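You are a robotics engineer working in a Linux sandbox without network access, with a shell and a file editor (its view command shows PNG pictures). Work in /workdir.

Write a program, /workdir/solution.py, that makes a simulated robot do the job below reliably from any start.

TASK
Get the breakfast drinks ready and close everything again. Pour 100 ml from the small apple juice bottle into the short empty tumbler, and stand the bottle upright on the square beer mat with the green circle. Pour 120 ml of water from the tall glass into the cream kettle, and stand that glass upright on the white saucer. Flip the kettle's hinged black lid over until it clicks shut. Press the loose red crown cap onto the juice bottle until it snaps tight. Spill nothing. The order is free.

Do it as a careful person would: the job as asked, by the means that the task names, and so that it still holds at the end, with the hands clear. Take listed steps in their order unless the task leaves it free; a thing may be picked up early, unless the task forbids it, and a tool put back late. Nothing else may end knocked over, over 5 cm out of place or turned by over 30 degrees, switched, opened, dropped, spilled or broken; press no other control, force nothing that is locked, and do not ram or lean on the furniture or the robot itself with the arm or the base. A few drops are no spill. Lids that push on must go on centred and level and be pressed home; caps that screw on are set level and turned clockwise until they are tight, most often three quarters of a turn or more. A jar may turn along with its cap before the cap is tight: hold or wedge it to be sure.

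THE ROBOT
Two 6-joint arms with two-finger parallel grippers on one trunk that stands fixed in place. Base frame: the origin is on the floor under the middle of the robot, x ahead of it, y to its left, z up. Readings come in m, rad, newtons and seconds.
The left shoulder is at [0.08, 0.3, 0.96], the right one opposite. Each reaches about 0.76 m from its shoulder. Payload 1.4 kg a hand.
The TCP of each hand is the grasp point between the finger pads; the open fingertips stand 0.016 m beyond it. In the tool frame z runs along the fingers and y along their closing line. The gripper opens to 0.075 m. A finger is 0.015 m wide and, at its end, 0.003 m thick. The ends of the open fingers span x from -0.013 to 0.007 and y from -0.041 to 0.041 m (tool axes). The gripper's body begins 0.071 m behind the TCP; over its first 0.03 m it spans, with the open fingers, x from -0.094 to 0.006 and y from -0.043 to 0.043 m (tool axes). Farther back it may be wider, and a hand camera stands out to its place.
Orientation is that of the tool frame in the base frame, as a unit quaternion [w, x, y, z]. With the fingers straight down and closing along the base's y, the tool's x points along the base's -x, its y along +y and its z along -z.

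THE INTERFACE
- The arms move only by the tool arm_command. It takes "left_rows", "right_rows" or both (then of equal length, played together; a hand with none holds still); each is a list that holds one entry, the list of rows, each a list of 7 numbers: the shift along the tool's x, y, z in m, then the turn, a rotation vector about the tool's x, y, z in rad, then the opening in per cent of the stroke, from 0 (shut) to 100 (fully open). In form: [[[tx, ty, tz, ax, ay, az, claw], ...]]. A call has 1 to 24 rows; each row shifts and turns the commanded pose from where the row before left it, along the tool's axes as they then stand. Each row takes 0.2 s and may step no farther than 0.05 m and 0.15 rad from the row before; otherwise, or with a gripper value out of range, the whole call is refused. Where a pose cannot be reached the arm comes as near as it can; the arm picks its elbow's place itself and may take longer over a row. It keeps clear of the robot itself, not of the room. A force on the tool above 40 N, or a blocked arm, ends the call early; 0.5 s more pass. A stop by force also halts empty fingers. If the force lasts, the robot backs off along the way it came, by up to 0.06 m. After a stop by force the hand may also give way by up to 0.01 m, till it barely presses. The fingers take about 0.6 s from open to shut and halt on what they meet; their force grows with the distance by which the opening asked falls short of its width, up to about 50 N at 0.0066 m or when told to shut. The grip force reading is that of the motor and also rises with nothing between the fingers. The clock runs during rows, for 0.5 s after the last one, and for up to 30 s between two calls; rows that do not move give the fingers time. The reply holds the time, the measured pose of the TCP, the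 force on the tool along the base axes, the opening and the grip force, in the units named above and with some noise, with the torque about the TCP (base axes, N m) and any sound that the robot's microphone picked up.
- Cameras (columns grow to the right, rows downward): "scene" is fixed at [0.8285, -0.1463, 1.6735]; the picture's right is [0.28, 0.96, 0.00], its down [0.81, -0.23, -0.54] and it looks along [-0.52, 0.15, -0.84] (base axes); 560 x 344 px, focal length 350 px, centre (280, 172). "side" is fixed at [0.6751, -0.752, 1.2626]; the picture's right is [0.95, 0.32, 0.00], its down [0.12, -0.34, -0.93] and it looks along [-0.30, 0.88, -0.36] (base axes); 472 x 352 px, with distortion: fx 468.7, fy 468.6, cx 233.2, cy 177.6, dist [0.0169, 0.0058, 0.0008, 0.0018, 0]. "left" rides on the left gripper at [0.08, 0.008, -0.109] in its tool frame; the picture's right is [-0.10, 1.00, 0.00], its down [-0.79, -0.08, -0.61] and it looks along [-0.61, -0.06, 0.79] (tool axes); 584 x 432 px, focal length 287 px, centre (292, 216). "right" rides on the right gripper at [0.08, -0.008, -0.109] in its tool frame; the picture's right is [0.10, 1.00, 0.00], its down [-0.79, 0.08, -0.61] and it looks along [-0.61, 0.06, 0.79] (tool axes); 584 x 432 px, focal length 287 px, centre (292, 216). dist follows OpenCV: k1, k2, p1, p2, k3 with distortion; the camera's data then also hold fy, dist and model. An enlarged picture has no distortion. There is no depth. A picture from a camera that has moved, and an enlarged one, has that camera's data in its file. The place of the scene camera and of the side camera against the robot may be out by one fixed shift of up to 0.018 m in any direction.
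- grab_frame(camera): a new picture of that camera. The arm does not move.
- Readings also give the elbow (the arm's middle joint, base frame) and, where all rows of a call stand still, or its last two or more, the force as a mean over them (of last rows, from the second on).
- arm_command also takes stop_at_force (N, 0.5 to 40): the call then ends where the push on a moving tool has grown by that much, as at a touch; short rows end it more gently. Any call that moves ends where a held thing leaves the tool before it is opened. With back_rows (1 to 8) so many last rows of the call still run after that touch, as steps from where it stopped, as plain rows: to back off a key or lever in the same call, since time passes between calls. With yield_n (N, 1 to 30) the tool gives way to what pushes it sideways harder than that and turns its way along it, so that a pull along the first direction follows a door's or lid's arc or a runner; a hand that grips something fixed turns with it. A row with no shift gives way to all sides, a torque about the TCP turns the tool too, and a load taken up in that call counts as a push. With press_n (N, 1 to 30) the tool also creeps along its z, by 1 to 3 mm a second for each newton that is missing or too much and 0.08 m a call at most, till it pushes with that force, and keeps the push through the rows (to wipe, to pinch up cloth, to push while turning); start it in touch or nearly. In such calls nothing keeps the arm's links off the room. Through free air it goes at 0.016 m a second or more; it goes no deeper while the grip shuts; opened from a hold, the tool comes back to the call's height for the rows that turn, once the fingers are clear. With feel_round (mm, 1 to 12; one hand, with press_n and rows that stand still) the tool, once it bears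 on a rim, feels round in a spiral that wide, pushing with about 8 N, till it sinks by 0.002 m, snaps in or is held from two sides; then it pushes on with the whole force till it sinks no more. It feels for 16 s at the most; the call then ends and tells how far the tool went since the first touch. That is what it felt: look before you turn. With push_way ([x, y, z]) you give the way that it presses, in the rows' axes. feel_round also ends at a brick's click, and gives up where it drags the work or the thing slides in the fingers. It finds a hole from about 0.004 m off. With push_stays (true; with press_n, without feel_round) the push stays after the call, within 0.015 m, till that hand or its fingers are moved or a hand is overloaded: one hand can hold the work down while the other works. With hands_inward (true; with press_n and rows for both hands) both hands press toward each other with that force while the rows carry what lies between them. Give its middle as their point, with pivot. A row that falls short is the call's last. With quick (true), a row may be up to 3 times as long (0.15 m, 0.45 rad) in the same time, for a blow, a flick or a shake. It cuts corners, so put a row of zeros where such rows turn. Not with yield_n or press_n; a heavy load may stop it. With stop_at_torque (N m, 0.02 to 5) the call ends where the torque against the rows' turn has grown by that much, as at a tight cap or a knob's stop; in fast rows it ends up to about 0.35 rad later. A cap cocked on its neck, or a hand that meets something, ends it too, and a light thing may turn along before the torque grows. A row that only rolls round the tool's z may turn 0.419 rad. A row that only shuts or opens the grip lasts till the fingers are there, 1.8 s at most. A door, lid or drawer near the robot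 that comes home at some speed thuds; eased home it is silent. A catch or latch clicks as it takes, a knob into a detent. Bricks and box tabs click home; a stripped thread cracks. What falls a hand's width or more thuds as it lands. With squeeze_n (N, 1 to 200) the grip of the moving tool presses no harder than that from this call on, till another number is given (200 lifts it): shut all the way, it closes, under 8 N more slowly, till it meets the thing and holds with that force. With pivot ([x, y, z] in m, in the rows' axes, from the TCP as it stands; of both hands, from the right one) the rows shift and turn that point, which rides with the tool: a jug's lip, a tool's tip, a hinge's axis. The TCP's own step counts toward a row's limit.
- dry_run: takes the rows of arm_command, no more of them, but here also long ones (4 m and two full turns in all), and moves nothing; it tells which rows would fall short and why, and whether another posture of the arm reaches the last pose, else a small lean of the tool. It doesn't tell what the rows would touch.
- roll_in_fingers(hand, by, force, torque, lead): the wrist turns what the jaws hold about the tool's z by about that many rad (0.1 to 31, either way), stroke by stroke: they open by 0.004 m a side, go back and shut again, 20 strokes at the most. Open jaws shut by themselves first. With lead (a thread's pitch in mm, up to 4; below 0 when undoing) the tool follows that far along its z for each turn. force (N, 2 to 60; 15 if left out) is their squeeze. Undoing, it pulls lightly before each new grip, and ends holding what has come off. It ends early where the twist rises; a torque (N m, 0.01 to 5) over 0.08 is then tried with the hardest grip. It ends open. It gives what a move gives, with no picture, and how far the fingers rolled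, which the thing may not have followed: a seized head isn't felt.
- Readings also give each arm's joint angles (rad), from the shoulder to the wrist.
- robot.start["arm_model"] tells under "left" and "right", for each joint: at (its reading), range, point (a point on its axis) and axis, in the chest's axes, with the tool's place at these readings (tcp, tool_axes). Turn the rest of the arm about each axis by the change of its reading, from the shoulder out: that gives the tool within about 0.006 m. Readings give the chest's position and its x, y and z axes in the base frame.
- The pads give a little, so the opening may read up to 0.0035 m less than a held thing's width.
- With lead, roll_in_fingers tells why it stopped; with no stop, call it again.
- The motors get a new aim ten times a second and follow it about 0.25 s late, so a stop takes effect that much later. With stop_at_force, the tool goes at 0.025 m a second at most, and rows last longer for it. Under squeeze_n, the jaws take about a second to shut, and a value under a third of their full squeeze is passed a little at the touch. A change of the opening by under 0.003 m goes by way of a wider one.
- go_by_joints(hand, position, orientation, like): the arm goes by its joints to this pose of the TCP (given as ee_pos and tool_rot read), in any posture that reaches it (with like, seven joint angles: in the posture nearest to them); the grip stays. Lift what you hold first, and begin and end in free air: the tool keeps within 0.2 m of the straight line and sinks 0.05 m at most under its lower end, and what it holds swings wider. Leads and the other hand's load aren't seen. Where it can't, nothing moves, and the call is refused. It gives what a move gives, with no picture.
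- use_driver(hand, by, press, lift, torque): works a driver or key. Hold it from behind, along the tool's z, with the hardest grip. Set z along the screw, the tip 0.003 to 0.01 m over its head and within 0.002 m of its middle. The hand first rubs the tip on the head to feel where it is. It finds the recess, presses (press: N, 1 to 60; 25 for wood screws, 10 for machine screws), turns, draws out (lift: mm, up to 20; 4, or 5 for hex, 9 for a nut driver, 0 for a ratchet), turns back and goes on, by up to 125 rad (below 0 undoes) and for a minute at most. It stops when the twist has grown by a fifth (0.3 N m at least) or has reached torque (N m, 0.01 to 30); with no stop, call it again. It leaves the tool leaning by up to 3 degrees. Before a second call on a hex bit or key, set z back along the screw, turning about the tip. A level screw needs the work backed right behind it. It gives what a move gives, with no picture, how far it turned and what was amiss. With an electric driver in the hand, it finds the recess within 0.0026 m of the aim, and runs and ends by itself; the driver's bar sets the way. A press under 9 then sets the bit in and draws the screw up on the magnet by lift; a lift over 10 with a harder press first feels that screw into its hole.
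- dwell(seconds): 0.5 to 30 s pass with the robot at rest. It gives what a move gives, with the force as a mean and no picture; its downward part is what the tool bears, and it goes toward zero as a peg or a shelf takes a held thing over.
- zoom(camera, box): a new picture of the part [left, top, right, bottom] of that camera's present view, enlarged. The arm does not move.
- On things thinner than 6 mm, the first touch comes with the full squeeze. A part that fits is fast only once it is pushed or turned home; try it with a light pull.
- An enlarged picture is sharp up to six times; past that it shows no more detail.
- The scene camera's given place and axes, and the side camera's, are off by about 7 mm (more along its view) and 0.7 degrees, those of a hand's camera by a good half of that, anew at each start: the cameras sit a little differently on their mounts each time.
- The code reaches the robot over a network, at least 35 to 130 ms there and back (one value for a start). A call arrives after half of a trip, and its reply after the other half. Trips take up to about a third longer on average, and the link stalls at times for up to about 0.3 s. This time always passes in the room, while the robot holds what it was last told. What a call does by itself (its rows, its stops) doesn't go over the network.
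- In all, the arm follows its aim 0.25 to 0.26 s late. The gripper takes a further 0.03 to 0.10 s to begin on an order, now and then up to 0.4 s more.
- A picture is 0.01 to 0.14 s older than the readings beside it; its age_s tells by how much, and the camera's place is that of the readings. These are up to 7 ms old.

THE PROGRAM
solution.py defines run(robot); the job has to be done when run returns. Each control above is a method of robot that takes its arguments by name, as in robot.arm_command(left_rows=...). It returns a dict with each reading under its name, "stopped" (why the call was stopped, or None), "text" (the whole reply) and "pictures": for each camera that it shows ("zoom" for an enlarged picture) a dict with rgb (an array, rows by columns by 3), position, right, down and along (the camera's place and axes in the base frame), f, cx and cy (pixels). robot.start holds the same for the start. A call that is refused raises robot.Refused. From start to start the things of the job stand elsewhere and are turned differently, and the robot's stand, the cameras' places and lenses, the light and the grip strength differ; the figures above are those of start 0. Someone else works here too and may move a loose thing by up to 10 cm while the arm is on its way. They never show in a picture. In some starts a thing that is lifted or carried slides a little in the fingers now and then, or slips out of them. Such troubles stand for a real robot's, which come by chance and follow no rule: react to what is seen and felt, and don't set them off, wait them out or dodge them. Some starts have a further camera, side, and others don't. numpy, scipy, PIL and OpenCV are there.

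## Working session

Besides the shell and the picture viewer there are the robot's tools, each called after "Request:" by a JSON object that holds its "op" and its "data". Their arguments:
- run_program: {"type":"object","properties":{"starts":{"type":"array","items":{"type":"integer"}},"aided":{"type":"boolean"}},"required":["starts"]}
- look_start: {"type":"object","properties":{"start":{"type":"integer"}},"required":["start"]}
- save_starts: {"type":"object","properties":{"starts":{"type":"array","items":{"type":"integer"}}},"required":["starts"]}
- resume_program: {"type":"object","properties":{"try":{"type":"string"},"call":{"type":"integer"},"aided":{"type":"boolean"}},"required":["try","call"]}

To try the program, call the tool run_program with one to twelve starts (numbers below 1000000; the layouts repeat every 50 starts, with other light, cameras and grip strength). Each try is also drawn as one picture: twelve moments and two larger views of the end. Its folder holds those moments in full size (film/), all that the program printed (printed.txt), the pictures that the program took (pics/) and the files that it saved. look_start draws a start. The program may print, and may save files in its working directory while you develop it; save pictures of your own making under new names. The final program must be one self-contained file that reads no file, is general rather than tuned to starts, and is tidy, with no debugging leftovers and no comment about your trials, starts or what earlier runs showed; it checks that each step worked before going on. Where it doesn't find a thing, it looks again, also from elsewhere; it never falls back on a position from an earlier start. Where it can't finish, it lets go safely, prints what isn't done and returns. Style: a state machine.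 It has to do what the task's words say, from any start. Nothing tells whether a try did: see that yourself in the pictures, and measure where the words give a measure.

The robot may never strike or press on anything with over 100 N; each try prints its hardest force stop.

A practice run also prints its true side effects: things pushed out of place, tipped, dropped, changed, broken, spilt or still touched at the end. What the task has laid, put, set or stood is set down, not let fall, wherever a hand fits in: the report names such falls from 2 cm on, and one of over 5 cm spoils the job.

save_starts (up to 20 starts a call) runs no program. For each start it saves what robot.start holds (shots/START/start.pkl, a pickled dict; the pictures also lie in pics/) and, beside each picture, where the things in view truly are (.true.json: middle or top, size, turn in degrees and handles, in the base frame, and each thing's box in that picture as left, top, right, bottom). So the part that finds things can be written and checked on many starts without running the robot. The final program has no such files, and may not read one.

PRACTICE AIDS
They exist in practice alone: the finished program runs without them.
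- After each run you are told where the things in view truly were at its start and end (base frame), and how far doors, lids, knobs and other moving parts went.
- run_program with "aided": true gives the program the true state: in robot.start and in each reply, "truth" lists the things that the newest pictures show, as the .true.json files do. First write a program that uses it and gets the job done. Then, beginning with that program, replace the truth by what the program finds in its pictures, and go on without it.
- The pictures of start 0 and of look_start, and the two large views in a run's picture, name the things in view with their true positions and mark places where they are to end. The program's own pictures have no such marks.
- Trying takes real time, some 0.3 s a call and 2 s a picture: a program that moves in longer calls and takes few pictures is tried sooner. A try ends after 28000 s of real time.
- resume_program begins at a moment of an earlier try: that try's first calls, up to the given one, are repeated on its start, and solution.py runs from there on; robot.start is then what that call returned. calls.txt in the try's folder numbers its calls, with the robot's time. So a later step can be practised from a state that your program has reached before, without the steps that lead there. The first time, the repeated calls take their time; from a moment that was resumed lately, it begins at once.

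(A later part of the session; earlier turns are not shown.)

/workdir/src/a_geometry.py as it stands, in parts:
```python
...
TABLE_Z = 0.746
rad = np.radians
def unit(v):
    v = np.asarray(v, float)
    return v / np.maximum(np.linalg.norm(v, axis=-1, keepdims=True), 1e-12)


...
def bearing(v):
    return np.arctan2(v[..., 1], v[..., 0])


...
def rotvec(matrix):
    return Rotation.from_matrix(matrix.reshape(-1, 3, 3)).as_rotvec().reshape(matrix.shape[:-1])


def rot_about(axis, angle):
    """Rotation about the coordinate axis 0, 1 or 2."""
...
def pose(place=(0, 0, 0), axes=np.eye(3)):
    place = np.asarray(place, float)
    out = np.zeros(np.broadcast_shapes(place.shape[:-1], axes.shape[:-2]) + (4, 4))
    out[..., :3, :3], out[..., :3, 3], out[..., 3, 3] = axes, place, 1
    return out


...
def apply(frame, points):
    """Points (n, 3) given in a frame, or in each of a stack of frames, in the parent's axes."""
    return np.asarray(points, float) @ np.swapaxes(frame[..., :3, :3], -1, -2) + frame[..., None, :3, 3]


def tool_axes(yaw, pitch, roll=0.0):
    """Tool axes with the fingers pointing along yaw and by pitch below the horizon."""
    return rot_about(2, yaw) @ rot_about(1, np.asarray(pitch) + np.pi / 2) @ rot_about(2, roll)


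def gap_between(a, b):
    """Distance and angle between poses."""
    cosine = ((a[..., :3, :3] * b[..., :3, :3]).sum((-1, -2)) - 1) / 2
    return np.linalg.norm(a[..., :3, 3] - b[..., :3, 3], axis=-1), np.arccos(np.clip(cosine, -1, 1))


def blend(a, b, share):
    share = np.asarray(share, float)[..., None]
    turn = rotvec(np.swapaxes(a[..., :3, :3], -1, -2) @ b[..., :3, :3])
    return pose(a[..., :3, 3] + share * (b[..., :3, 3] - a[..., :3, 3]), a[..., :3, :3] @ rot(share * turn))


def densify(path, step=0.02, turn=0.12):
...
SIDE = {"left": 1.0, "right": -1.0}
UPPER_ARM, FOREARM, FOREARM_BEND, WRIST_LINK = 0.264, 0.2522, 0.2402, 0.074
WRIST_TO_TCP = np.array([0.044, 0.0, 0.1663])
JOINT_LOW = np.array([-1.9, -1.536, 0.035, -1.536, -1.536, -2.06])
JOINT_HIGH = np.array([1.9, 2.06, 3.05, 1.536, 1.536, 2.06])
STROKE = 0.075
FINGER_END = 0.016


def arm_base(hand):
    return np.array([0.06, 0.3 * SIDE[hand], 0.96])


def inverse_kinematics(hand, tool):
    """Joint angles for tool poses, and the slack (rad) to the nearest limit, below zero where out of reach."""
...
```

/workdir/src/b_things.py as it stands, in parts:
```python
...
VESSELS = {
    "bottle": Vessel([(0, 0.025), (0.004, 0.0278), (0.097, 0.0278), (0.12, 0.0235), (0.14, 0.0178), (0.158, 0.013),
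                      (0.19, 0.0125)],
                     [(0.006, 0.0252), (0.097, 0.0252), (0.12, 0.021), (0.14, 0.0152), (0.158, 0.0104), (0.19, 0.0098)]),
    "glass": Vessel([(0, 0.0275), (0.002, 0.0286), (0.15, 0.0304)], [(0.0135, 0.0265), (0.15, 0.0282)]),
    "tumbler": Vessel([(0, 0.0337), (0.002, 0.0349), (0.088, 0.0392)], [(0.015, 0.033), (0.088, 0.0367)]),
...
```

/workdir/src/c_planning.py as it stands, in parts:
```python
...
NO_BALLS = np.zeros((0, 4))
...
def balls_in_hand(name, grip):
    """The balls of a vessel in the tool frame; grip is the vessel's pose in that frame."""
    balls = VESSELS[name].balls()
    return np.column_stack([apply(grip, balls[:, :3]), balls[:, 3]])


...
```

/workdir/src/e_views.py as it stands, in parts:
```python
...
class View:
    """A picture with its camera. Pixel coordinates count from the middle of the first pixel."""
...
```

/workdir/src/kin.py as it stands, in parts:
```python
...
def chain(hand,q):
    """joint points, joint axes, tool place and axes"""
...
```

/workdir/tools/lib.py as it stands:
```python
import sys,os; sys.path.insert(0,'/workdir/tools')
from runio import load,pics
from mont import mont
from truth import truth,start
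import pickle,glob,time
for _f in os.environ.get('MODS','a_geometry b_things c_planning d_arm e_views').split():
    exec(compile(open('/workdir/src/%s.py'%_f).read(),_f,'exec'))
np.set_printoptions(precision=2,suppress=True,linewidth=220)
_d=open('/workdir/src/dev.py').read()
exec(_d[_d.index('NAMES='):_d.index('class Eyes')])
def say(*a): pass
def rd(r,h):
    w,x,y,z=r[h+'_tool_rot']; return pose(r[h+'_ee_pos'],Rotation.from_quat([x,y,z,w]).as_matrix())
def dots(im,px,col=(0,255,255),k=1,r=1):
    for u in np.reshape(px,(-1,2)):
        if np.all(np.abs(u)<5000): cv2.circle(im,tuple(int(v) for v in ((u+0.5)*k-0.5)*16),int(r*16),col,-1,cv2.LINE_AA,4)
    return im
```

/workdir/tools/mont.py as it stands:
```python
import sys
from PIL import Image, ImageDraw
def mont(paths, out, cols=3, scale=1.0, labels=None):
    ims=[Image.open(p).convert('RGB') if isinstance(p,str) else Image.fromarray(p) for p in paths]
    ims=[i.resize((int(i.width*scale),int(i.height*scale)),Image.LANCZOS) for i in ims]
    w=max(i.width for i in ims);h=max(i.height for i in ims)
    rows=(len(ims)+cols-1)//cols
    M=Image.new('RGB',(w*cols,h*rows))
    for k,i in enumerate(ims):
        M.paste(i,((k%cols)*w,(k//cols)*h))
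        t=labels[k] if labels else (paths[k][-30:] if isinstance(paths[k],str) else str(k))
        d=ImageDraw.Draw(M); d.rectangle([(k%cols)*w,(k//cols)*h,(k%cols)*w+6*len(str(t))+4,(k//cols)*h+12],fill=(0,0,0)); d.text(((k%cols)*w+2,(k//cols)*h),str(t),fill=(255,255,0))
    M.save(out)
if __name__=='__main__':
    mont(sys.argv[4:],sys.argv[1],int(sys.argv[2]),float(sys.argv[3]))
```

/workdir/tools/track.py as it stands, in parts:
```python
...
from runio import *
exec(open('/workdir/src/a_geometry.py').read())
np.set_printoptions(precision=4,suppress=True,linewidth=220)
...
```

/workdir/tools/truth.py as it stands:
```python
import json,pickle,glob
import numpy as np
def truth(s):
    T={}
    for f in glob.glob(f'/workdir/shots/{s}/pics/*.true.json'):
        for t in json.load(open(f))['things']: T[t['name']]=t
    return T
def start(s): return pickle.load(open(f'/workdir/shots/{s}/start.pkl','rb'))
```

```bash
cd /workdir; mkdir -p old; cp -r src old/src1; cp -r tools old/tools1; python3 - <<'E'
s=open('src/a_geometry.py').read()
i=s.index('def arm_base(hand):')
s=s[:i]+'''class Chain:
    """The links of one arm. offsets: by how much each joint truly stands beyond its motor's angle."""

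    def __init__(self, hand, offsets=np.zeros(6), shift=np.zeros(3)):
        self.base, self.offsets = np.array([0.06, 0.3 * SIDE[hand], 0.96]) + shift, offsets

    def solve(self, tool):
        """Motor angles for tool poses, and the slack (rad) to the nearest limit, below zero where out of reach."""
        axes = tool[..., :3, :3]
        wrist = tool[..., :3, 3] - axes @ WRIST_TO_TCP - self.base
        yaw, radius = bearing(wrist), np.hypot(wrist[..., 0], wrist[..., 1])
        local = rot_about(2, -yaw) @ axes
        sideways = np.arcsin(np.clip(local[..., 1, 2], -1, 1))
        pitch = np.pi / 2 + np.arctan2(-local[..., 2, 2], local[..., 0, 2])
        pitch = np.where(pitch < -0.5, pitch + 2 * np.pi, pitch)
        out, up = radius - 0.02 - WRIST_LINK * np.sin(pitch), wrist[..., 2] - WRIST_LINK * np.cos(pitch)
        cosine = (out ** 2 + up ** 2 - UPPER_ARM ** 2 - FOREARM ** 2) / (2 * UPPER_ARM * FOREARM)
        bend = np.arccos(np.clip(cosine, -1, 1))
        shoulder = np.arctan2(out, up) - np.arctan2(FOREARM * np.sin(bend), UPPER_ARM + FOREARM * np.cos(bend))
        elbow = bend + FOREARM_BEND
        roll = bearing((rot_about(0, sideways) @ rot_about(1, -pitch) @ local)[..., :, 0])
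        joints = np.stack([yaw, shoulder, elbow, pitch - shoulder - elbow, sideways, roll], -1) - self.offsets
        slack = np.minimum(joints - JOINT_LOW, JOINT_HIGH - joints).min(-1)
        return joints, np.minimum.reduce([slack, (0.97 - cosine) * 2, (radius - 0.07) * 5, 1.4 - np.abs(sideways)])

    def joints(self, tool):
        return self.solve(tool)[0]

    def links(self, joints):
        """Shoulder and elbow places, the frame of the wrist link, and the tool pose."""
        joints = joints + self.offsets
        plane = rot_about(2, joints[..., 0])
        upper, fore, pitch = np.moveaxis(np.cumsum(joints[..., 1:4], -1), -1, 0)
        shoulder = self.base + 0.02 * plane[..., 0]
        elbow = shoulder + UPPER_ARM * (plane @ rot_about(1, upper))[..., 2]
        wrist = pose(elbow + FOREARM * (plane @ rot_about(1, fore - FOREARM_BEND))[..., 2], plane @ rot_about(1, pitch))
        axes = wrist[..., :3, :3] @ rot_about(0, -joints[..., 4]) @ rot_about(2, joints[..., 5])
        tcp = wrist[..., :3, 3] + WRIST_LINK * wrist[..., :3, 2] + axes @ WRIST_TO_TCP
        return shoulder, elbow, wrist, pose(tcp, axes)

    def tool(self, joints):
        return self.links(joints)[3]

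    def lever_arms(self, joints, point):
        """How fast a point on the tool rises with each joint."""
        nudged = joints[..., None, :] + 1e-4 * np.vstack([np.zeros(6), np.eye(6)])
        heights = apply(self.tool(nudged), [point])[..., 0, 2]
        return (heights[..., 1:] - heights[..., :1]) / 1e-4

    def balls(self, joints, on_tool):
        """Centres and radii of the balls that cover what rides on the tool, the wrist, the forearm and the elbow."""
        _, elbow, wrist, tool = self.links(joints)
        shares = np.linspace(0, 0.8, 5)[:, None]
        forearm = elbow[..., None, :] * (1 - shares) + wrist[..., None, :3, 3] * shares
        centres = np.concatenate([apply(tool, on_tool[:, :3]), apply(wrist, WRIST_BALLS[:, :3]), forearm], -2)
        return centres, np.concatenate([on_tool[:, 3], WRIST_BALLS[:, 3], np.full(len(shares), 0.052)])


def hand_balls(width=STROKE):
    """Balls (x, y, z, radius) in the tool frame that cover the hand; the fingers come first, from their tips on."""
    finger = FINGER_BALLS + [0, width / 2, 0, 0]
    return np.vstack([np.stack([finger, finger * [1, -1, 1, 1]], 1).reshape(-1, 4), BODY_BALLS])
'''
s=s.replace('''FINGER_END = 0.016
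''','''FINGER_END = 0.016
FINGER_BALLS = np.array([[-0.002, 0.001, 0.008, 0.009], [-0.006, 0.003, -0.008, 0.012], [-0.010, 0.006, -0.028, 0.017],
                         [-0.010, 0.011, -0.055, 0.019], [-0.040, 0.010, -0.056, 0.018], [-0.076, 0.009, -0.069, 0.019]])
BODY_BALLS = np.array([[x, y, -0.085, 0.018] for x in (-0.011, -0.044, -0.077) for y in (-0.028, 0.0, 0.028)]
                      + [[-0.044, 0, z, 0.033] for z in (-0.115, -0.145, -0.175)]
                      + [[x, 0, -0.123, 0.011] for x in (0.0, 0.02, 0.04, 0.06)] + [[0.083, 0, -0.121, 0.022]])
WRIST_BALLS = np.array([[-0.066, 0, 0.07, 0.046], [-0.03, 0, 0.03, 0.036], [0, 0, 0, 0.046]])
''')
open('src/a_geometry.py','w').write(s)
E
cat > tools/survey_design.py <<'E'
import os; os.environ['MODS']='a_geometry b_things e_views'
exec(open('/workdir/tools/lib.py').read())
rng=np.random.default_rng(0)
st=start(0)
def hidden(origin,points,centres,radii):
    d=points[None]-origin[:,None]; L=np.linalg.norm(d,axis=-1); d=d/L[...,None]; c=centres-origin[:,None]
    t=np.einsum('npk,nbk->npb',d,c); miss=(c**2).sum(-1)[:,None]-t**2
    return ((miss<radii**2)&(t>0.03)&(t<L[...,None])).any(-1)
grid=lambda x0,x1,y0,y1,z,n=3:np.array([[x,y,TABLE_Z+z] for x in np.linspace(x0,x1,n) for y in np.linspace(y0,y1,n)])
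G={'mat':grid(.25,.5,.16,.40,0),'cap':grid(.3,.4,.06,.16,0,2),'saucer':grid(.24,.46,-.26,.06,0),
   'glass':np.r_[grid(.33,.62,-.05,.18,0),grid(.33,.62,-.05,.18,.15)],'far':np.r_[grid(.47,.78,.05,.39,0),grid(.47,.72,0,.3,.15)],'kettle':np.r_[grid(.47,.7,-.24,-.03,0),grid(.47,.7,-.24,-.03,.22)]}
for h in SIDE:
    ch=Chain(h); rel=np.linalg.inv(rd(st,h))@View(st['pictures'][h]).given
    Q=rng.uniform(JOINT_LOW+0.14,JOINT_HIGH-0.14,(1500000,6)); Q[:,3]=rng.uniform(0.3,1.4,len(Q)); Q[:,4]*=0.85; Q=Q[(Q[:,1:4].sum(1)>1.9)&(Q[:,1:4].sum(1)<3.3)&(Q[:,1]<0.9)&(Q[:,1]>-0.9)]
    T=ch.tool(Q); C=T@rel; ok=(C[:,2,3]>1.0)&(C[:,2,2]<-0.3)&(T[:,2,3]>0.97)&(ch.solve(T)[1]>0.13)&(C[:,0,3]>0.05); Q,T,C=Q[ok],T[ok],C[ok]
    l=np.einsum('nij,ni->nj',C[:,:3,:3],np.array([0.45,0.1,0.75])-C[:,:3,3]); ok=(l[:,2]>0.2)&(np.abs(l[:,0])<0.7*l[:,2])&(l[:,1]<0.2*l[:,2])&(l[:,1]>-0.65*l[:,2]); Q,T,C=Q[ok],T[ok],C[ok]
    c,r=ch.balls(Q,hand_balls(0)); x,y,z=np.moveaxis(c,-1,0)
    box=lambda x0,y0,y1,top:np.sqrt(np.maximum(x0-x,0)**2+np.maximum(np.maximum(y0-y,y-y1),0)**2+np.maximum(z-top,0)**2)
    room=(np.minimum.reduce([box(0.38,-0.35,0.08,1.065),box(0.3,-0.4,0.35,0.945),box(-0.2,-0.6,0.6,0.9),np.hypot(x+0.05,y)-0.05,y*SIDE[h]+0.12])-r).min(1)
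    s,e,_,_=ch.links(Q); al=unit(e-s)[:,None]; off=c[:,:-8]-s[:,None]; off-=al*np.clip((off*al).sum(-1,keepdims=True),0,UPPER_ARM)
    ok=(room>0.04)&((np.linalg.norm(off,axis=-1)-r[:-8]).min(1)>0.09); Q,T,C,c=Q[ok],T[ok],C[ok],c[ok]; print(h,len(Q))
    S={}
    for n,P in G.items():
        l=np.einsum('nij,npi->npj',C[:,:3,:3],P-C[:,None,:3,3]); u=287*l[...,:2]/l[...,2:]; d=P-C[:,None,:3,3]; dist=np.linalg.norm(d,axis=-1)
        vis=(l[...,2]>0.1)&(np.abs(u[...,0])<272)&(np.abs(u[...,1])<198)&~hidden(C[:,:3,3],P,c,r+0.004)
        glare=np.clip((d[...,0]/dist-0.35)/0.45,0,1)
        S[n]=(vis*np.clip(-d[...,2]/dist/0.7,0,1)*np.minimum(1,0.5/dist)*(1-0.6*glare)).mean(1)
    def show(tag,i): print(tag.ljust(12),np.degrees(Q[i]).round().astype(int).tolist(),'cam',C[i,:3,3],' '.join('%s %.2f'%(n,v[i]) for n,v in S.items()))
    lm=S['mat']+S['cap']+S['saucer']
    for lo,hi in ((-115,-70),(-70,-25),(-25,25),(25,70),(70,115)):
        m=(Q[:,5]>rad(lo))&(Q[:,5]<rad(hi)); show('lm %d'%lo,np.argmax(lm*m)); show('all %d'%lo,np.argmax((0.5*lm+S['glass']+S['far']+0.5*S['kettle'])*m))
    for n in ('glass','far','kettle'): show(n,np.argmax(S[n]+0.15*lm))
E
time OMP_NUM_THREADS=1 python3 tools/survey_design.py
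```

```text
left 10454
lm -115      [-43, 3, 86, 71, -11, -80] cam [0.18 0.01 1.18] mat 0.72 cap 0.94 saucer 0.79 glass 0.50 far 0.11 kettle 0.30
all -115     [10, 28, 71, 66, -55, -102] cam [0.49 0.26 1.22] mat 0.43 cap 0.96 saucer 0.80 glass 0.86 far 0.51 kettle 0.53
lm -70       [-12, -12, 103, 74, -35, -51] cam [0.18 0.16 1.19] mat 0.74 cap 0.94 saucer 0.75 glass 0.48 far 0.18 kettle 0.33
all -70      [7, 5, 97, 67, -46, -67] cam [0.32 0.21 1.19] mat 0.66 cap 1.00 saucer 0.54 glass 0.70 far 0.36 kettle 0.40
lm -25       [-16, 0, 93, 77, 3, 22] cam [0.25 0.3  1.13] mat 0.58 cap 1.00 saucer 0.79 glass 0.50 far 0.29 kettle 0.14
all -25      [-22, 9, 78, 79, 15, 23] cam [0.29 0.28 1.16] mat 0.42 cap 1.00 saucer 0.55 glass 0.66 far 0.39 kettle 0.26
lm 25        [-16, -8, 98, 73, 20, 41] cam [0.25 0.35 1.16] mat 0.82 cap 0.98 saucer 0.69 glass 0.45 far 0.29 kettle 0.08
all 25       [-9, 0, 78, 78, -2, 44] cam [0.3  0.36 1.18] mat 0.42 cap 0.97 saucer 0.74 glass 0.72 far 0.46 kettle 0.29
lm 70        [-86, -28, 138, 54, 39, 102] cam [0.2  0.12 1.13] mat 0.87 cap 0.93 saucer 0.78 glass 0.43 far 0.12 kettle 0.08
all 70       [-31, 5, 76, 73, 8, 104] cam [0.43 0.22 1.24] mat 0.66 cap 0.97 saucer 0.49 glass 0.74 far 0.41 kettle 0.75
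glass        [1, 26, 63, 74, -38, -108] cam [0.48 0.18 1.23] mat 0.54 cap 0.97 saucer 0.61 glass 0.92 far 0.57 kettle 0.29
far          [34, 22, 80, 76, -58, -91] cam [0.43 0.41 1.22] mat 0.52 cap 0.88 saucer 0.62 glass 0.81 far 0.71 kettle 0.25
kettle       [-31, 5, 76, 73, 8, 104] cam [0.43 0.22 1.24] mat 0.66 cap 0.97 saucer 0.49 glass 0.74 far 0.41 kettle 0.75
right 8454
lm -115      [81, -9, 111, 66, -32, -91] cam [ 0.24 -0.07  1.17] mat 0.81 cap 0.99 saucer 0.86 glass 0.47 far 0.13 kettle 0.09
all -115     [38, 22, 45, 76, -8, -75] cam [ 0.43 -0.17  1.25] mat 0.58 cap 0.86 saucer 0.51 glass 0.86 far 0.63 kettle 0.32
lm -70       [77, -3, 110, 76, -31, -53] cam [ 0.22 -0.15  1.14] mat 0.73 cap 0.97 saucer 0.73 glass 0.55 far 0.19 kettle 0.11
all -70      [42, 16, 49, 75, -13, -68] cam [ 0.39 -0.18  1.27] mat 0.70 cap 0.83 saucer 0.39 glass 0.79 far 0.58 kettle 0.20
lm -25       [18, 9, 82, 78, 49, 17] cam [ 0.24 -0.18  1.17] mat 0.71 cap 0.95 saucer 0.52 glass 0.62 far 0.25 kettle 0.25
all -25      [57, -3, 88, 66, -35, -19] cam [ 0.22 -0.18  1.17] mat 0.70 cap 0.94 saucer 0.29 glass 0.66 far 0.35 kettle 0.21
lm 25        [16, 16, 71, 77, 44, 67] cam [ 0.31 -0.1   1.24] mat 0.62 cap 0.92 saucer 0.86 glass 0.63 far 0.45 kettle 0.16
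all 25       [8, 12, 74, 76, 51, 68] cam [ 0.31 -0.15  1.26] mat 0.58 cap 0.87 saucer 0.83 glass 0.72 far 0.49 kettle 0.17
lm 70        [19, 8, 85, 61, 49, 83] cam [ 0.3  -0.09  1.25] mat 0.69 cap 0.92 saucer 0.74 glass 0.56 far 0.41 kettle 0.10
all 70       [8, 21, 60, 75, 47, 104] cam [ 0.42 -0.13  1.29] mat 0.65 cap 0.83 saucer 0.68 glass 0.80 far 0.66 kettle 0.22
glass        [38, 22, 45, 76, -8, -75] cam [ 0.43 -0.17  1.25] mat 0.58 cap 0.86 saucer 0.51 glass 0.86 far 0.63 kettle 0.32
far          [14, 19, 63, 74, 44, 107] cam [ 0.4  -0.09  1.29] mat 0.68 cap 0.86 saucer 0.59 glass 0.75 far 0.69 kettle 0.14
kettle       [15, 17, 54, 74, -4, -78] cam [ 0.44 -0.33  1.24] mat 0.45 cap 0.74 saucer 0.57 glass 0.59 far 0.25 kettle 0.80
real	0m26.132s
user	0m4.558s
sys	0m20.960s
```

```bash
cd /workdir; cat > src/d_arm.py <<'E'


# ---------------------------------------------------------------------------------------------------------------
# Driving an arm. Its joints are springs with friction, so each command leads the goal by the sag that the load will
# cause and by the drag of each joint that has to move.
# ---------------------------------------------------------------------------------------------------------------

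SAG = 1 / np.array([80.0, 80.0, 80.0, 10.0, 10.0, 10.0])
FLEX = np.array([0.001, 0.001, 0.001, 0.006, 0.012, 0.012])
DRAG = rad([0.17, 0.5, 0.27, 0.2, 0.27, 0.24])
ROW_TIME, ROW_STEP, ROW_TURN, MOST_ROWS = 0.2, 0.048, 0.145, 24
PARKED = {"left": rad([37, -39, 130, 62, 1, 3]), "right": rad([-37, -39, 130, 62, -1, -3])}


class Arm:
    """goal and tool: where the tool should be and where it truly is; aim and reading: the same as the robot has them."""

    def __init__(self, robot, hand):
        self.robot, self.hand = robot, hand
        self.chain = self.nominal = Chain(hand)
        self.claw, self.trim, self.sense = 100.0, np.zeros(6), np.zeros(6)
        self.held, self.grip = None, None
        self.weight, self.load_point = 0.0, np.zeros(3)
        self.take(robot.start)
        self.goal = self.aim = self.reading

    def take(self, reply):
        w, x, y, z = reply[self.hand + "_tool_rot"]
        self.reading = pose(reply[self.hand + "_ee_pos"], Rotation.from_quat([x, y, z, w]).as_matrix())
        self.motors, self.width, self.reply = self.nominal.joints(self.reading), reply[self.hand + "_width"], reply

    @property
    def tool(self):
        return self.chain.tool(self.motors - self.weight * FLEX * self.chain.lever_arms(self.motors, self.load_point))

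    def use(self, chain):
        self.goal, self.chain = chain.tool(self.chain.joints(self.goal)), chain

    def balls(self):
        return hand_balls(self.width)

    def load(self):
        return balls_in_hand(self.held, self.grip) if self.held in VESSELS else NO_BALLS

    def aims_for(self, goals, weights):
        joints = self.chain.joints(goals)
        lead = self.trim + np.reshape(weights, (-1, 1)) * self.chain.lever_arms(joints, self.load_point) * (SAG + FLEX)
        for row, move in zip(lead, np.diff(joints, axis=0, prepend=self.chain.joints(self.goal)[None])):
            self.sense = np.clip(self.sense + move / 0.0005, -1, 1)
            row += DRAG * self.sense
        return self.nominal.tool(np.clip(joints + lead, JOINT_LOW, JOINT_HIGH))

    def send(self, aims, **options):
        aims = densify(np.concatenate([[self.aim], aims]), ROW_STEP, ROW_TURN)
        for first in range(1, len(aims), MOST_ROWS):
            part = aims[first - 1:first + MOST_ROWS]
            steps = np.linalg.inv(part[:-1]) @ part[1:]
            rows = np.column_stack([steps[:, :3, 3], rotvec(steps[:, :3, :3]), np.full(len(steps), self.claw)])
            reply = self.robot.arm_command(**{self.hand + "_rows": [rows.tolist()]}, **options)
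            self.take(reply)
            self.aim = part[-1]
            if reply["stopped"] and self.weight > 0 and "blocked" in reply["stopped"]:
                self.anchor()
            elif reply["stopped"]:
                self.goal, self.aim = self.tool, self.reading
                break
        return reply

    def anchor(self):
        """Tells the robot the aim outright, since rows only say how it changes."""
        x, y, z, w = Rotation.from_matrix(self.aim[:3, :3]).as_quat().tolist()
        self.take(self.robot.go_by_joints(hand=self.hand, position=self.aim[:3, 3].tolist(), orientation=[w, x, y, z]))

    def play(self, goals, weights=None, **options):
        """One call with a row for each goal."""
        weights = np.full(len(goals), self.weight) if weights is None else weights
        aims = self.aims_for(np.array(goals), weights)
        self.goal, self.weight = goals[-1], weights[-1]
        return self.send(aims, **options)

    def follow(self, path, speed=0.2, spin=0.6, weight=None, **options):
        """Goes smoothly from the present goal through the poses, while the load changes to the given weight."""
        path = np.concatenate([[self.goal], path])
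        first, last = self.weight, self.weight if weight is None else weight
        distance, angle = gap_between(path[:-1], path[1:])
        marks = np.r_[0, np.cumsum(np.maximum(distance / speed, angle / spin) / ROW_TIME + 1e-6)]
        marks *= max(1, abs(last - first) / marks[-1])
        calls = int(np.ceil(marks[-1] / 21))
        length = marks[-1] / calls
        count = int(np.ceil(length)) + (2 if length > 1.5 else 0)
        ease = np.minimum(1, np.minimum(np.arange(1, count + 1), np.arange(count, 0, -1)) / 3)
        for call in range(calls):
            done = length * (call + np.cumsum(ease) / ease.sum())
            at = np.interp(done, marks, np.arange(len(path)))
            index = np.minimum(at.astype(int), len(path) - 2)
            reply = self.play(blend(path[index], path[index + 1], at - index),
                              first + (last - first) * done / marks[-1], **options)
            if reply["stopped"] and "blocked" not in reply["stopped"]:
                break
        return reply

    def swing_to(self, joints):
        """Goes to these motor angles with all joints turning evenly."""
        return self.follow(self.chain.tool(np.linspace(self.chain.joints(self.goal), joints, 20)[1:]), spin=0.68)

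    def error(self):
        return np.r_[self.goal[:3, 3] - self.tool[:3, 3], rotvec(self.goal[:3, :3] @ self.tool[:3, :3].T)]

    def rebase(self):
        """Takes the present pose as the goal; the trim takes up what friction does not explain."""
        lag = self.trim + DRAG * self.sense + self.chain.joints(self.goal) - self.chain.joints(self.tool)
        self.trim = np.clip(self.trim, lag - DRAG, lag + DRAG)
        self.sense, self.goal = (lag - self.trim) / DRAG, self.tool

    def settle(self, within=0.002, tries=4):
        goal = self.goal
        for _ in range(tries):
            error = self.error()
            say('    settle', (error[:3] * 1e3).round(1), np.degrees(error[3:]).round(1))
            if np.linalg.norm(error[:3]) < within and np.linalg.norm(error[3:]) < 0.012:
                break
            self.rebase()
            self.play([goal] * 2)

    def rest(self):
        self.take(self.robot.dwell(seconds=0.5))

    def open_to(self, claw, **options):
        self.claw = claw
        return self.send([self.aim] * 4, **options)
E
cat > /tmp/t.py <<'E'
import os; os.environ['MODS']='a_geometry b_things e_views'
exec(open('/workdir/tools/lib.py').read())
ch=Chain('left'); print(np.degrees(ch.joints(pose([0.2,0.45,1.05],tool_axes(0.7,1.1)))))
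for s in range(35):
    st=start(s); print(s,st['chest position'],st['left_ee_pos'],st['right_ee_pos'],st['left_tool_rot'],st['right_tool_rot'],list(st['pictures']))
E
python3 /tmp/t.py
```

```text
[ 48.44 -27.02 110.1   70.19  -3.77   7.44]
0 [0.0003, 0.0, 0.9601] [0.3991, 0.3002, 0.8854] [0.3064, -0.3005, 0.8845] [0.004, 0.003, 1.0, 0.003] [0.002, 0.0, 1.0, 0.002] ['scene', 'right', 'left', 'side']
1 [-0.0002, 0.0001, 0.96] [0.3986, 0.2975, 0.8848] [0.3972, -0.2988, 0.8828] [0.004, 0.004, 1.0, -0.004] [0.001, -0.003, 1.0, 0.004] ['scene', 'right', 'left', 'side']
2 [0.0001, 0.0001, 0.9598] [0.3969, 0.3015, 0.8855] [0.3974, -0.3009, 0.8843] [-0.001, 0.001, 1.0, 0.001] [0.001, -0.001, 1.0, 0.003] ['scene', 'right', 'left', 'side']
3 [-0.0001, -0.0, 0.96] [0.3975, 0.2996, 0.8851] [0.3959, -0.3004, 0.8842] [0.002, 0.005, 1.0, 0.003] [-0.003, -0.001, 1.0, 0.003] ['scene', 'right', 'left', 'side']
4 [-0.0001, -0.0001, 0.96] [0.394, 0.2993, 0.8882] [0.3975, -0.2985, 0.884] [-0.007, 0.005, 1.0, 0.002] [0.001, -0.003, 1.0, 0.004] ['scene', 'right', 'left', 'side']
5 [0.0001, 0.0, 0.96] [0.3977, 0.3014, 0.8854] [0.3974, -0.3014, 0.8845] [0.002, -0.001, 1.0, -0.003] [0.001, -0.001, 1.0, -0.001] ['scene', 'right', 'left', 'side']
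6 [-0.0001, 0.0002, 0.9599] [0.3977, 0.2973, 0.8868] [0.3996, -0.2998, 0.886] [0.003, 0.006, 1.0, -0.003] [0.007, -0.005, 1.0, -0.004] ['scene', 'right', 'left', 'side']
7 [0.0, 0.0001, 0.9599] [0.3966, 0.2974, 0.8878] [0.3967, -0.3035, 0.8842] [-0.001, 0.004, 1.0, -0.003] [0.0, 0.001, 1.0, -0.003] ['scene', 'right', 'left', 'side']
8 [0.0001, 0.0001, 0.96] [0.3988, 0.3009, 0.8865] [0.3977, -0.2998, 0.8856] [0.004, 0.004, 1.0, 0.006] [0.003, -0.004, 1.0, -0.003] ['scene', 'right', 'left', 'side']
9 [-0.0001, -0.0001, 0.9601] [0.3972, 0.3, 0.8845] [0.3962, -0.298, 0.8838] [0.001, 0.005, 1.0, 0.003] [-0.002, -0.003, 1.0, 0.003] ['scene', 'right', 'left', 'side']
10 [-0.0001, 0.0001, 0.96] [0.3962, 0.3032, 0.8844] [0.3982, -0.2973, 0.8841] [-0.002, -0.001, 1.0, 0.003] [0.002, -0.004, 1.0, 0.003] ['scene', 'right', 'left', 'side']
11 [0.0001, -0.0001, 0.9601] [0.3963, 0.3011, 0.8844] [0.3967, -0.2973, 0.884] [-0.002, 0.0, 1.0, -0.004] [-0.001, -0.005, 1.0, 0.004] ['scene', 'right', 'left', 'side']
12 [-0.0001, 0.0, 0.9601] [0.3984, 0.3, 0.885] [0.3979, -0.2981, 0.8845] [0.003, 0.005, 1.0, 0.004] [0.002, -0.005, 1.0, 0.004] ['scene', 'right', 'left', 'side']
13 [0.0, 0.0002, 0.96] [0.3989, 0.3002, 0.8852] [0.3979, -0.3032, 0.8843] [0.003, 0.004, 1.0, 0.003] [0.002, 0.0, 1.0, -0.004] ['scene', 'right', 'left', 'side']
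14 [0.0001, 0.0001, 0.96] [0.3962, 0.2995, 0.8846] [0.3934, -0.2997, 0.8843] [-0.002, 0.004, 1.0, 0.003] [-0.007, -0.002, 1.0, 0.002] ['scene', 'right', 'left', 'side']
15 [0.0001, -0.0001, 0.96] [0.3991, 0.2994, 0.8856] [0.3965, -0.3009, 0.8843] [0.005, 0.005, 1.0, 0.004] [-0.002, 0.0, 1.0, 0.003] ['scene', 'right', 'left', 'side']
16 [0.0, 0.0001, 0.9599] [0.3993, 0.2988, 0.8848] [0.3979, -0.3028, 0.8846] [0.004, 0.005, 1.0, 0.002] [0.002, 0.0, 1.0, -0.003] ['scene', 'right', 'left', 'side']
17 [-0.0002, -0.0, 0.9599] [0.3997, 0.3024, 0.8849] [0.3973, -0.2991, 0.8843] [0.005, 0.0, 1.0, 0.002] [0.0, -0.003, 1.0, 0.003] ['scene', 'right', 'left', 'side']
18 [0.0001, -0.0, 0.9601] [0.3943, 0.3023, 0.8896] [0.3969, -0.2966, 0.8836] [-0.004, 0.0, 1.0, 0.003] [0.001, -0.006, 1.0, 0.004] ['scene', 'right', 'left', 'side']
19 [-0.0001, 0.0001, 0.96] [0.3935, 0.3009, 0.8899] [0.3982, -0.2999, 0.8857] [-0.007, -0.001, 1.0, -0.004] [0.003, -0.004, 1.0, -0.003] ['scene', 'right', 'left', 'side']
20 [0.0, 0.0001, 0.96] [0.3067, 0.2978, 0.885] [0.3966, -0.3008, 0.8845] [0.002, 0.006, 1.0, -0.002] [-0.001, 0.0, 1.0, 0.003] ['scene', 'right', 'left', 'side']
21 [-0.0001, -0.0001, 0.9602] [0.3975, 0.3008, 0.8851] [0.3974, -0.3003, 0.8844] [0.002, 0.001, 1.0, -0.004] [0.0, -0.001, 1.0, 0.003] ['scene', 'right', 'left', 'side']
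22 [0.0001, 0.0, 0.9599] [0.3935, 0.3012, 0.8912] [0.3951, -0.3028, 0.8854] [-0.009, 0.003, 1.0, 0.003] [-0.004, -0.001, 1.0, -0.003] ['scene', 'right', 'left', 'side']
23 [0.0001, -0.0, 0.96] [0.3971, 0.2976, 0.885] [0.3963, -0.2995, 0.8847] [0.0, 0.004, 1.0, -0.003] [-0.001, -0.002, 1.0, 0.003] ['scene', 'right', 'left', 'side']
24 [0.0001, -0.0001, 0.9599] [0.3984, 0.3005, 0.8852] [0.3988, -0.3009, 0.8845] [0.002, 0.0, 1.0, -0.003] [0.003, -0.004, 1.0, -0.005] ['scene', 'right', 'left', 'side']
25 [0.0001, -0.0001, 0.9602] [0.3974, 0.3015, 0.8853] [0.397, -0.3004, 0.8846] [0.002, 0.003, 1.0, 0.003] [0.0, -0.004, 1.0, -0.006] ['scene', 'right', 'left', 'side']
26 [0.0001, 0.0001, 0.9599] [0.3984, 0.3, 0.8855] [0.307, -0.3001, 0.8845] [0.004, 0.006, 1.0, 0.006] [0.003, 0.0, 1.0, 0.002] ['scene', 'right', 'left', 'side']
27 [-0.0, 0.0, 0.96] [0.397, 0.3013, 0.8861] [0.3981, -0.3004, 0.8856] [0.0, 0.0, 1.0, -0.003] [0.003, -0.003, 1.0, -0.003] ['scene', 'right', 'left', 'side']
28 [0.0, -0.0001, 0.96] [0.3971, 0.2992, 0.8852] [0.3963, -0.2978, 0.8843] [0.0, 0.005, 1.0, 0.003] [-0.002, -0.004, 1.0, 0.003] ['scene', 'right', 'left', 'side']
29 [-0.0001, -0.0, 0.9601] [0.3987, 0.3018, 0.8863] [0.3983, -0.3018, 0.8843] [0.004, 0.002, 1.0, 0.004] [0.003, -0.003, 1.0, -0.004] ['scene', 'right', 'left', 'side']
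30 [0.0, -0.0001, 0.9599] [0.3994, 0.3028, 0.8858] [0.3977, -0.2988, 0.8842] [0.005, -0.001, 1.0, 0.003] [0.002, -0.002, 1.0, 0.004] ['scene', 'right', 'left', 'side']
31 [-0.0001, 0.0001, 0.9599] [0.3966, 0.303, 0.885] [0.3985, -0.2981, 0.8845] [-0.001, 0.0, 1.0, 0.003] [0.004, -0.004, 1.0, 0.003] ['scene', 'right', 'left', 'side']
32 [-0.0001, 0.0, 0.9599] [0.3975, 0.3015, 0.886] [0.3967, -0.3002, 0.8852] [0.001, 0.002, 1.0, 0.001] [0.0, -0.003, 1.0, -0.003] ['scene', 'right', 'left', 'side']
33 [0.0002, -0.0, 0.9597] [0.3991, 0.3007, 0.8859] [0.398, -0.3, 0.8854] [0.004, -0.001, 1.0, -0.003] [0.002, -0.004, 1.0, -0.003] ['scene', 'right', 'left', 'side']
34 [0.0, 0.0002, 0.96] [0.3978, 0.3003, 0.8856] [0.3979, -0.2993, 0.8846] [0.002, 0.003, 1.0, 0.003] [0.002, -0.002, 1.0, 0.003] ['scene', 'right', 'left', 'side']
```

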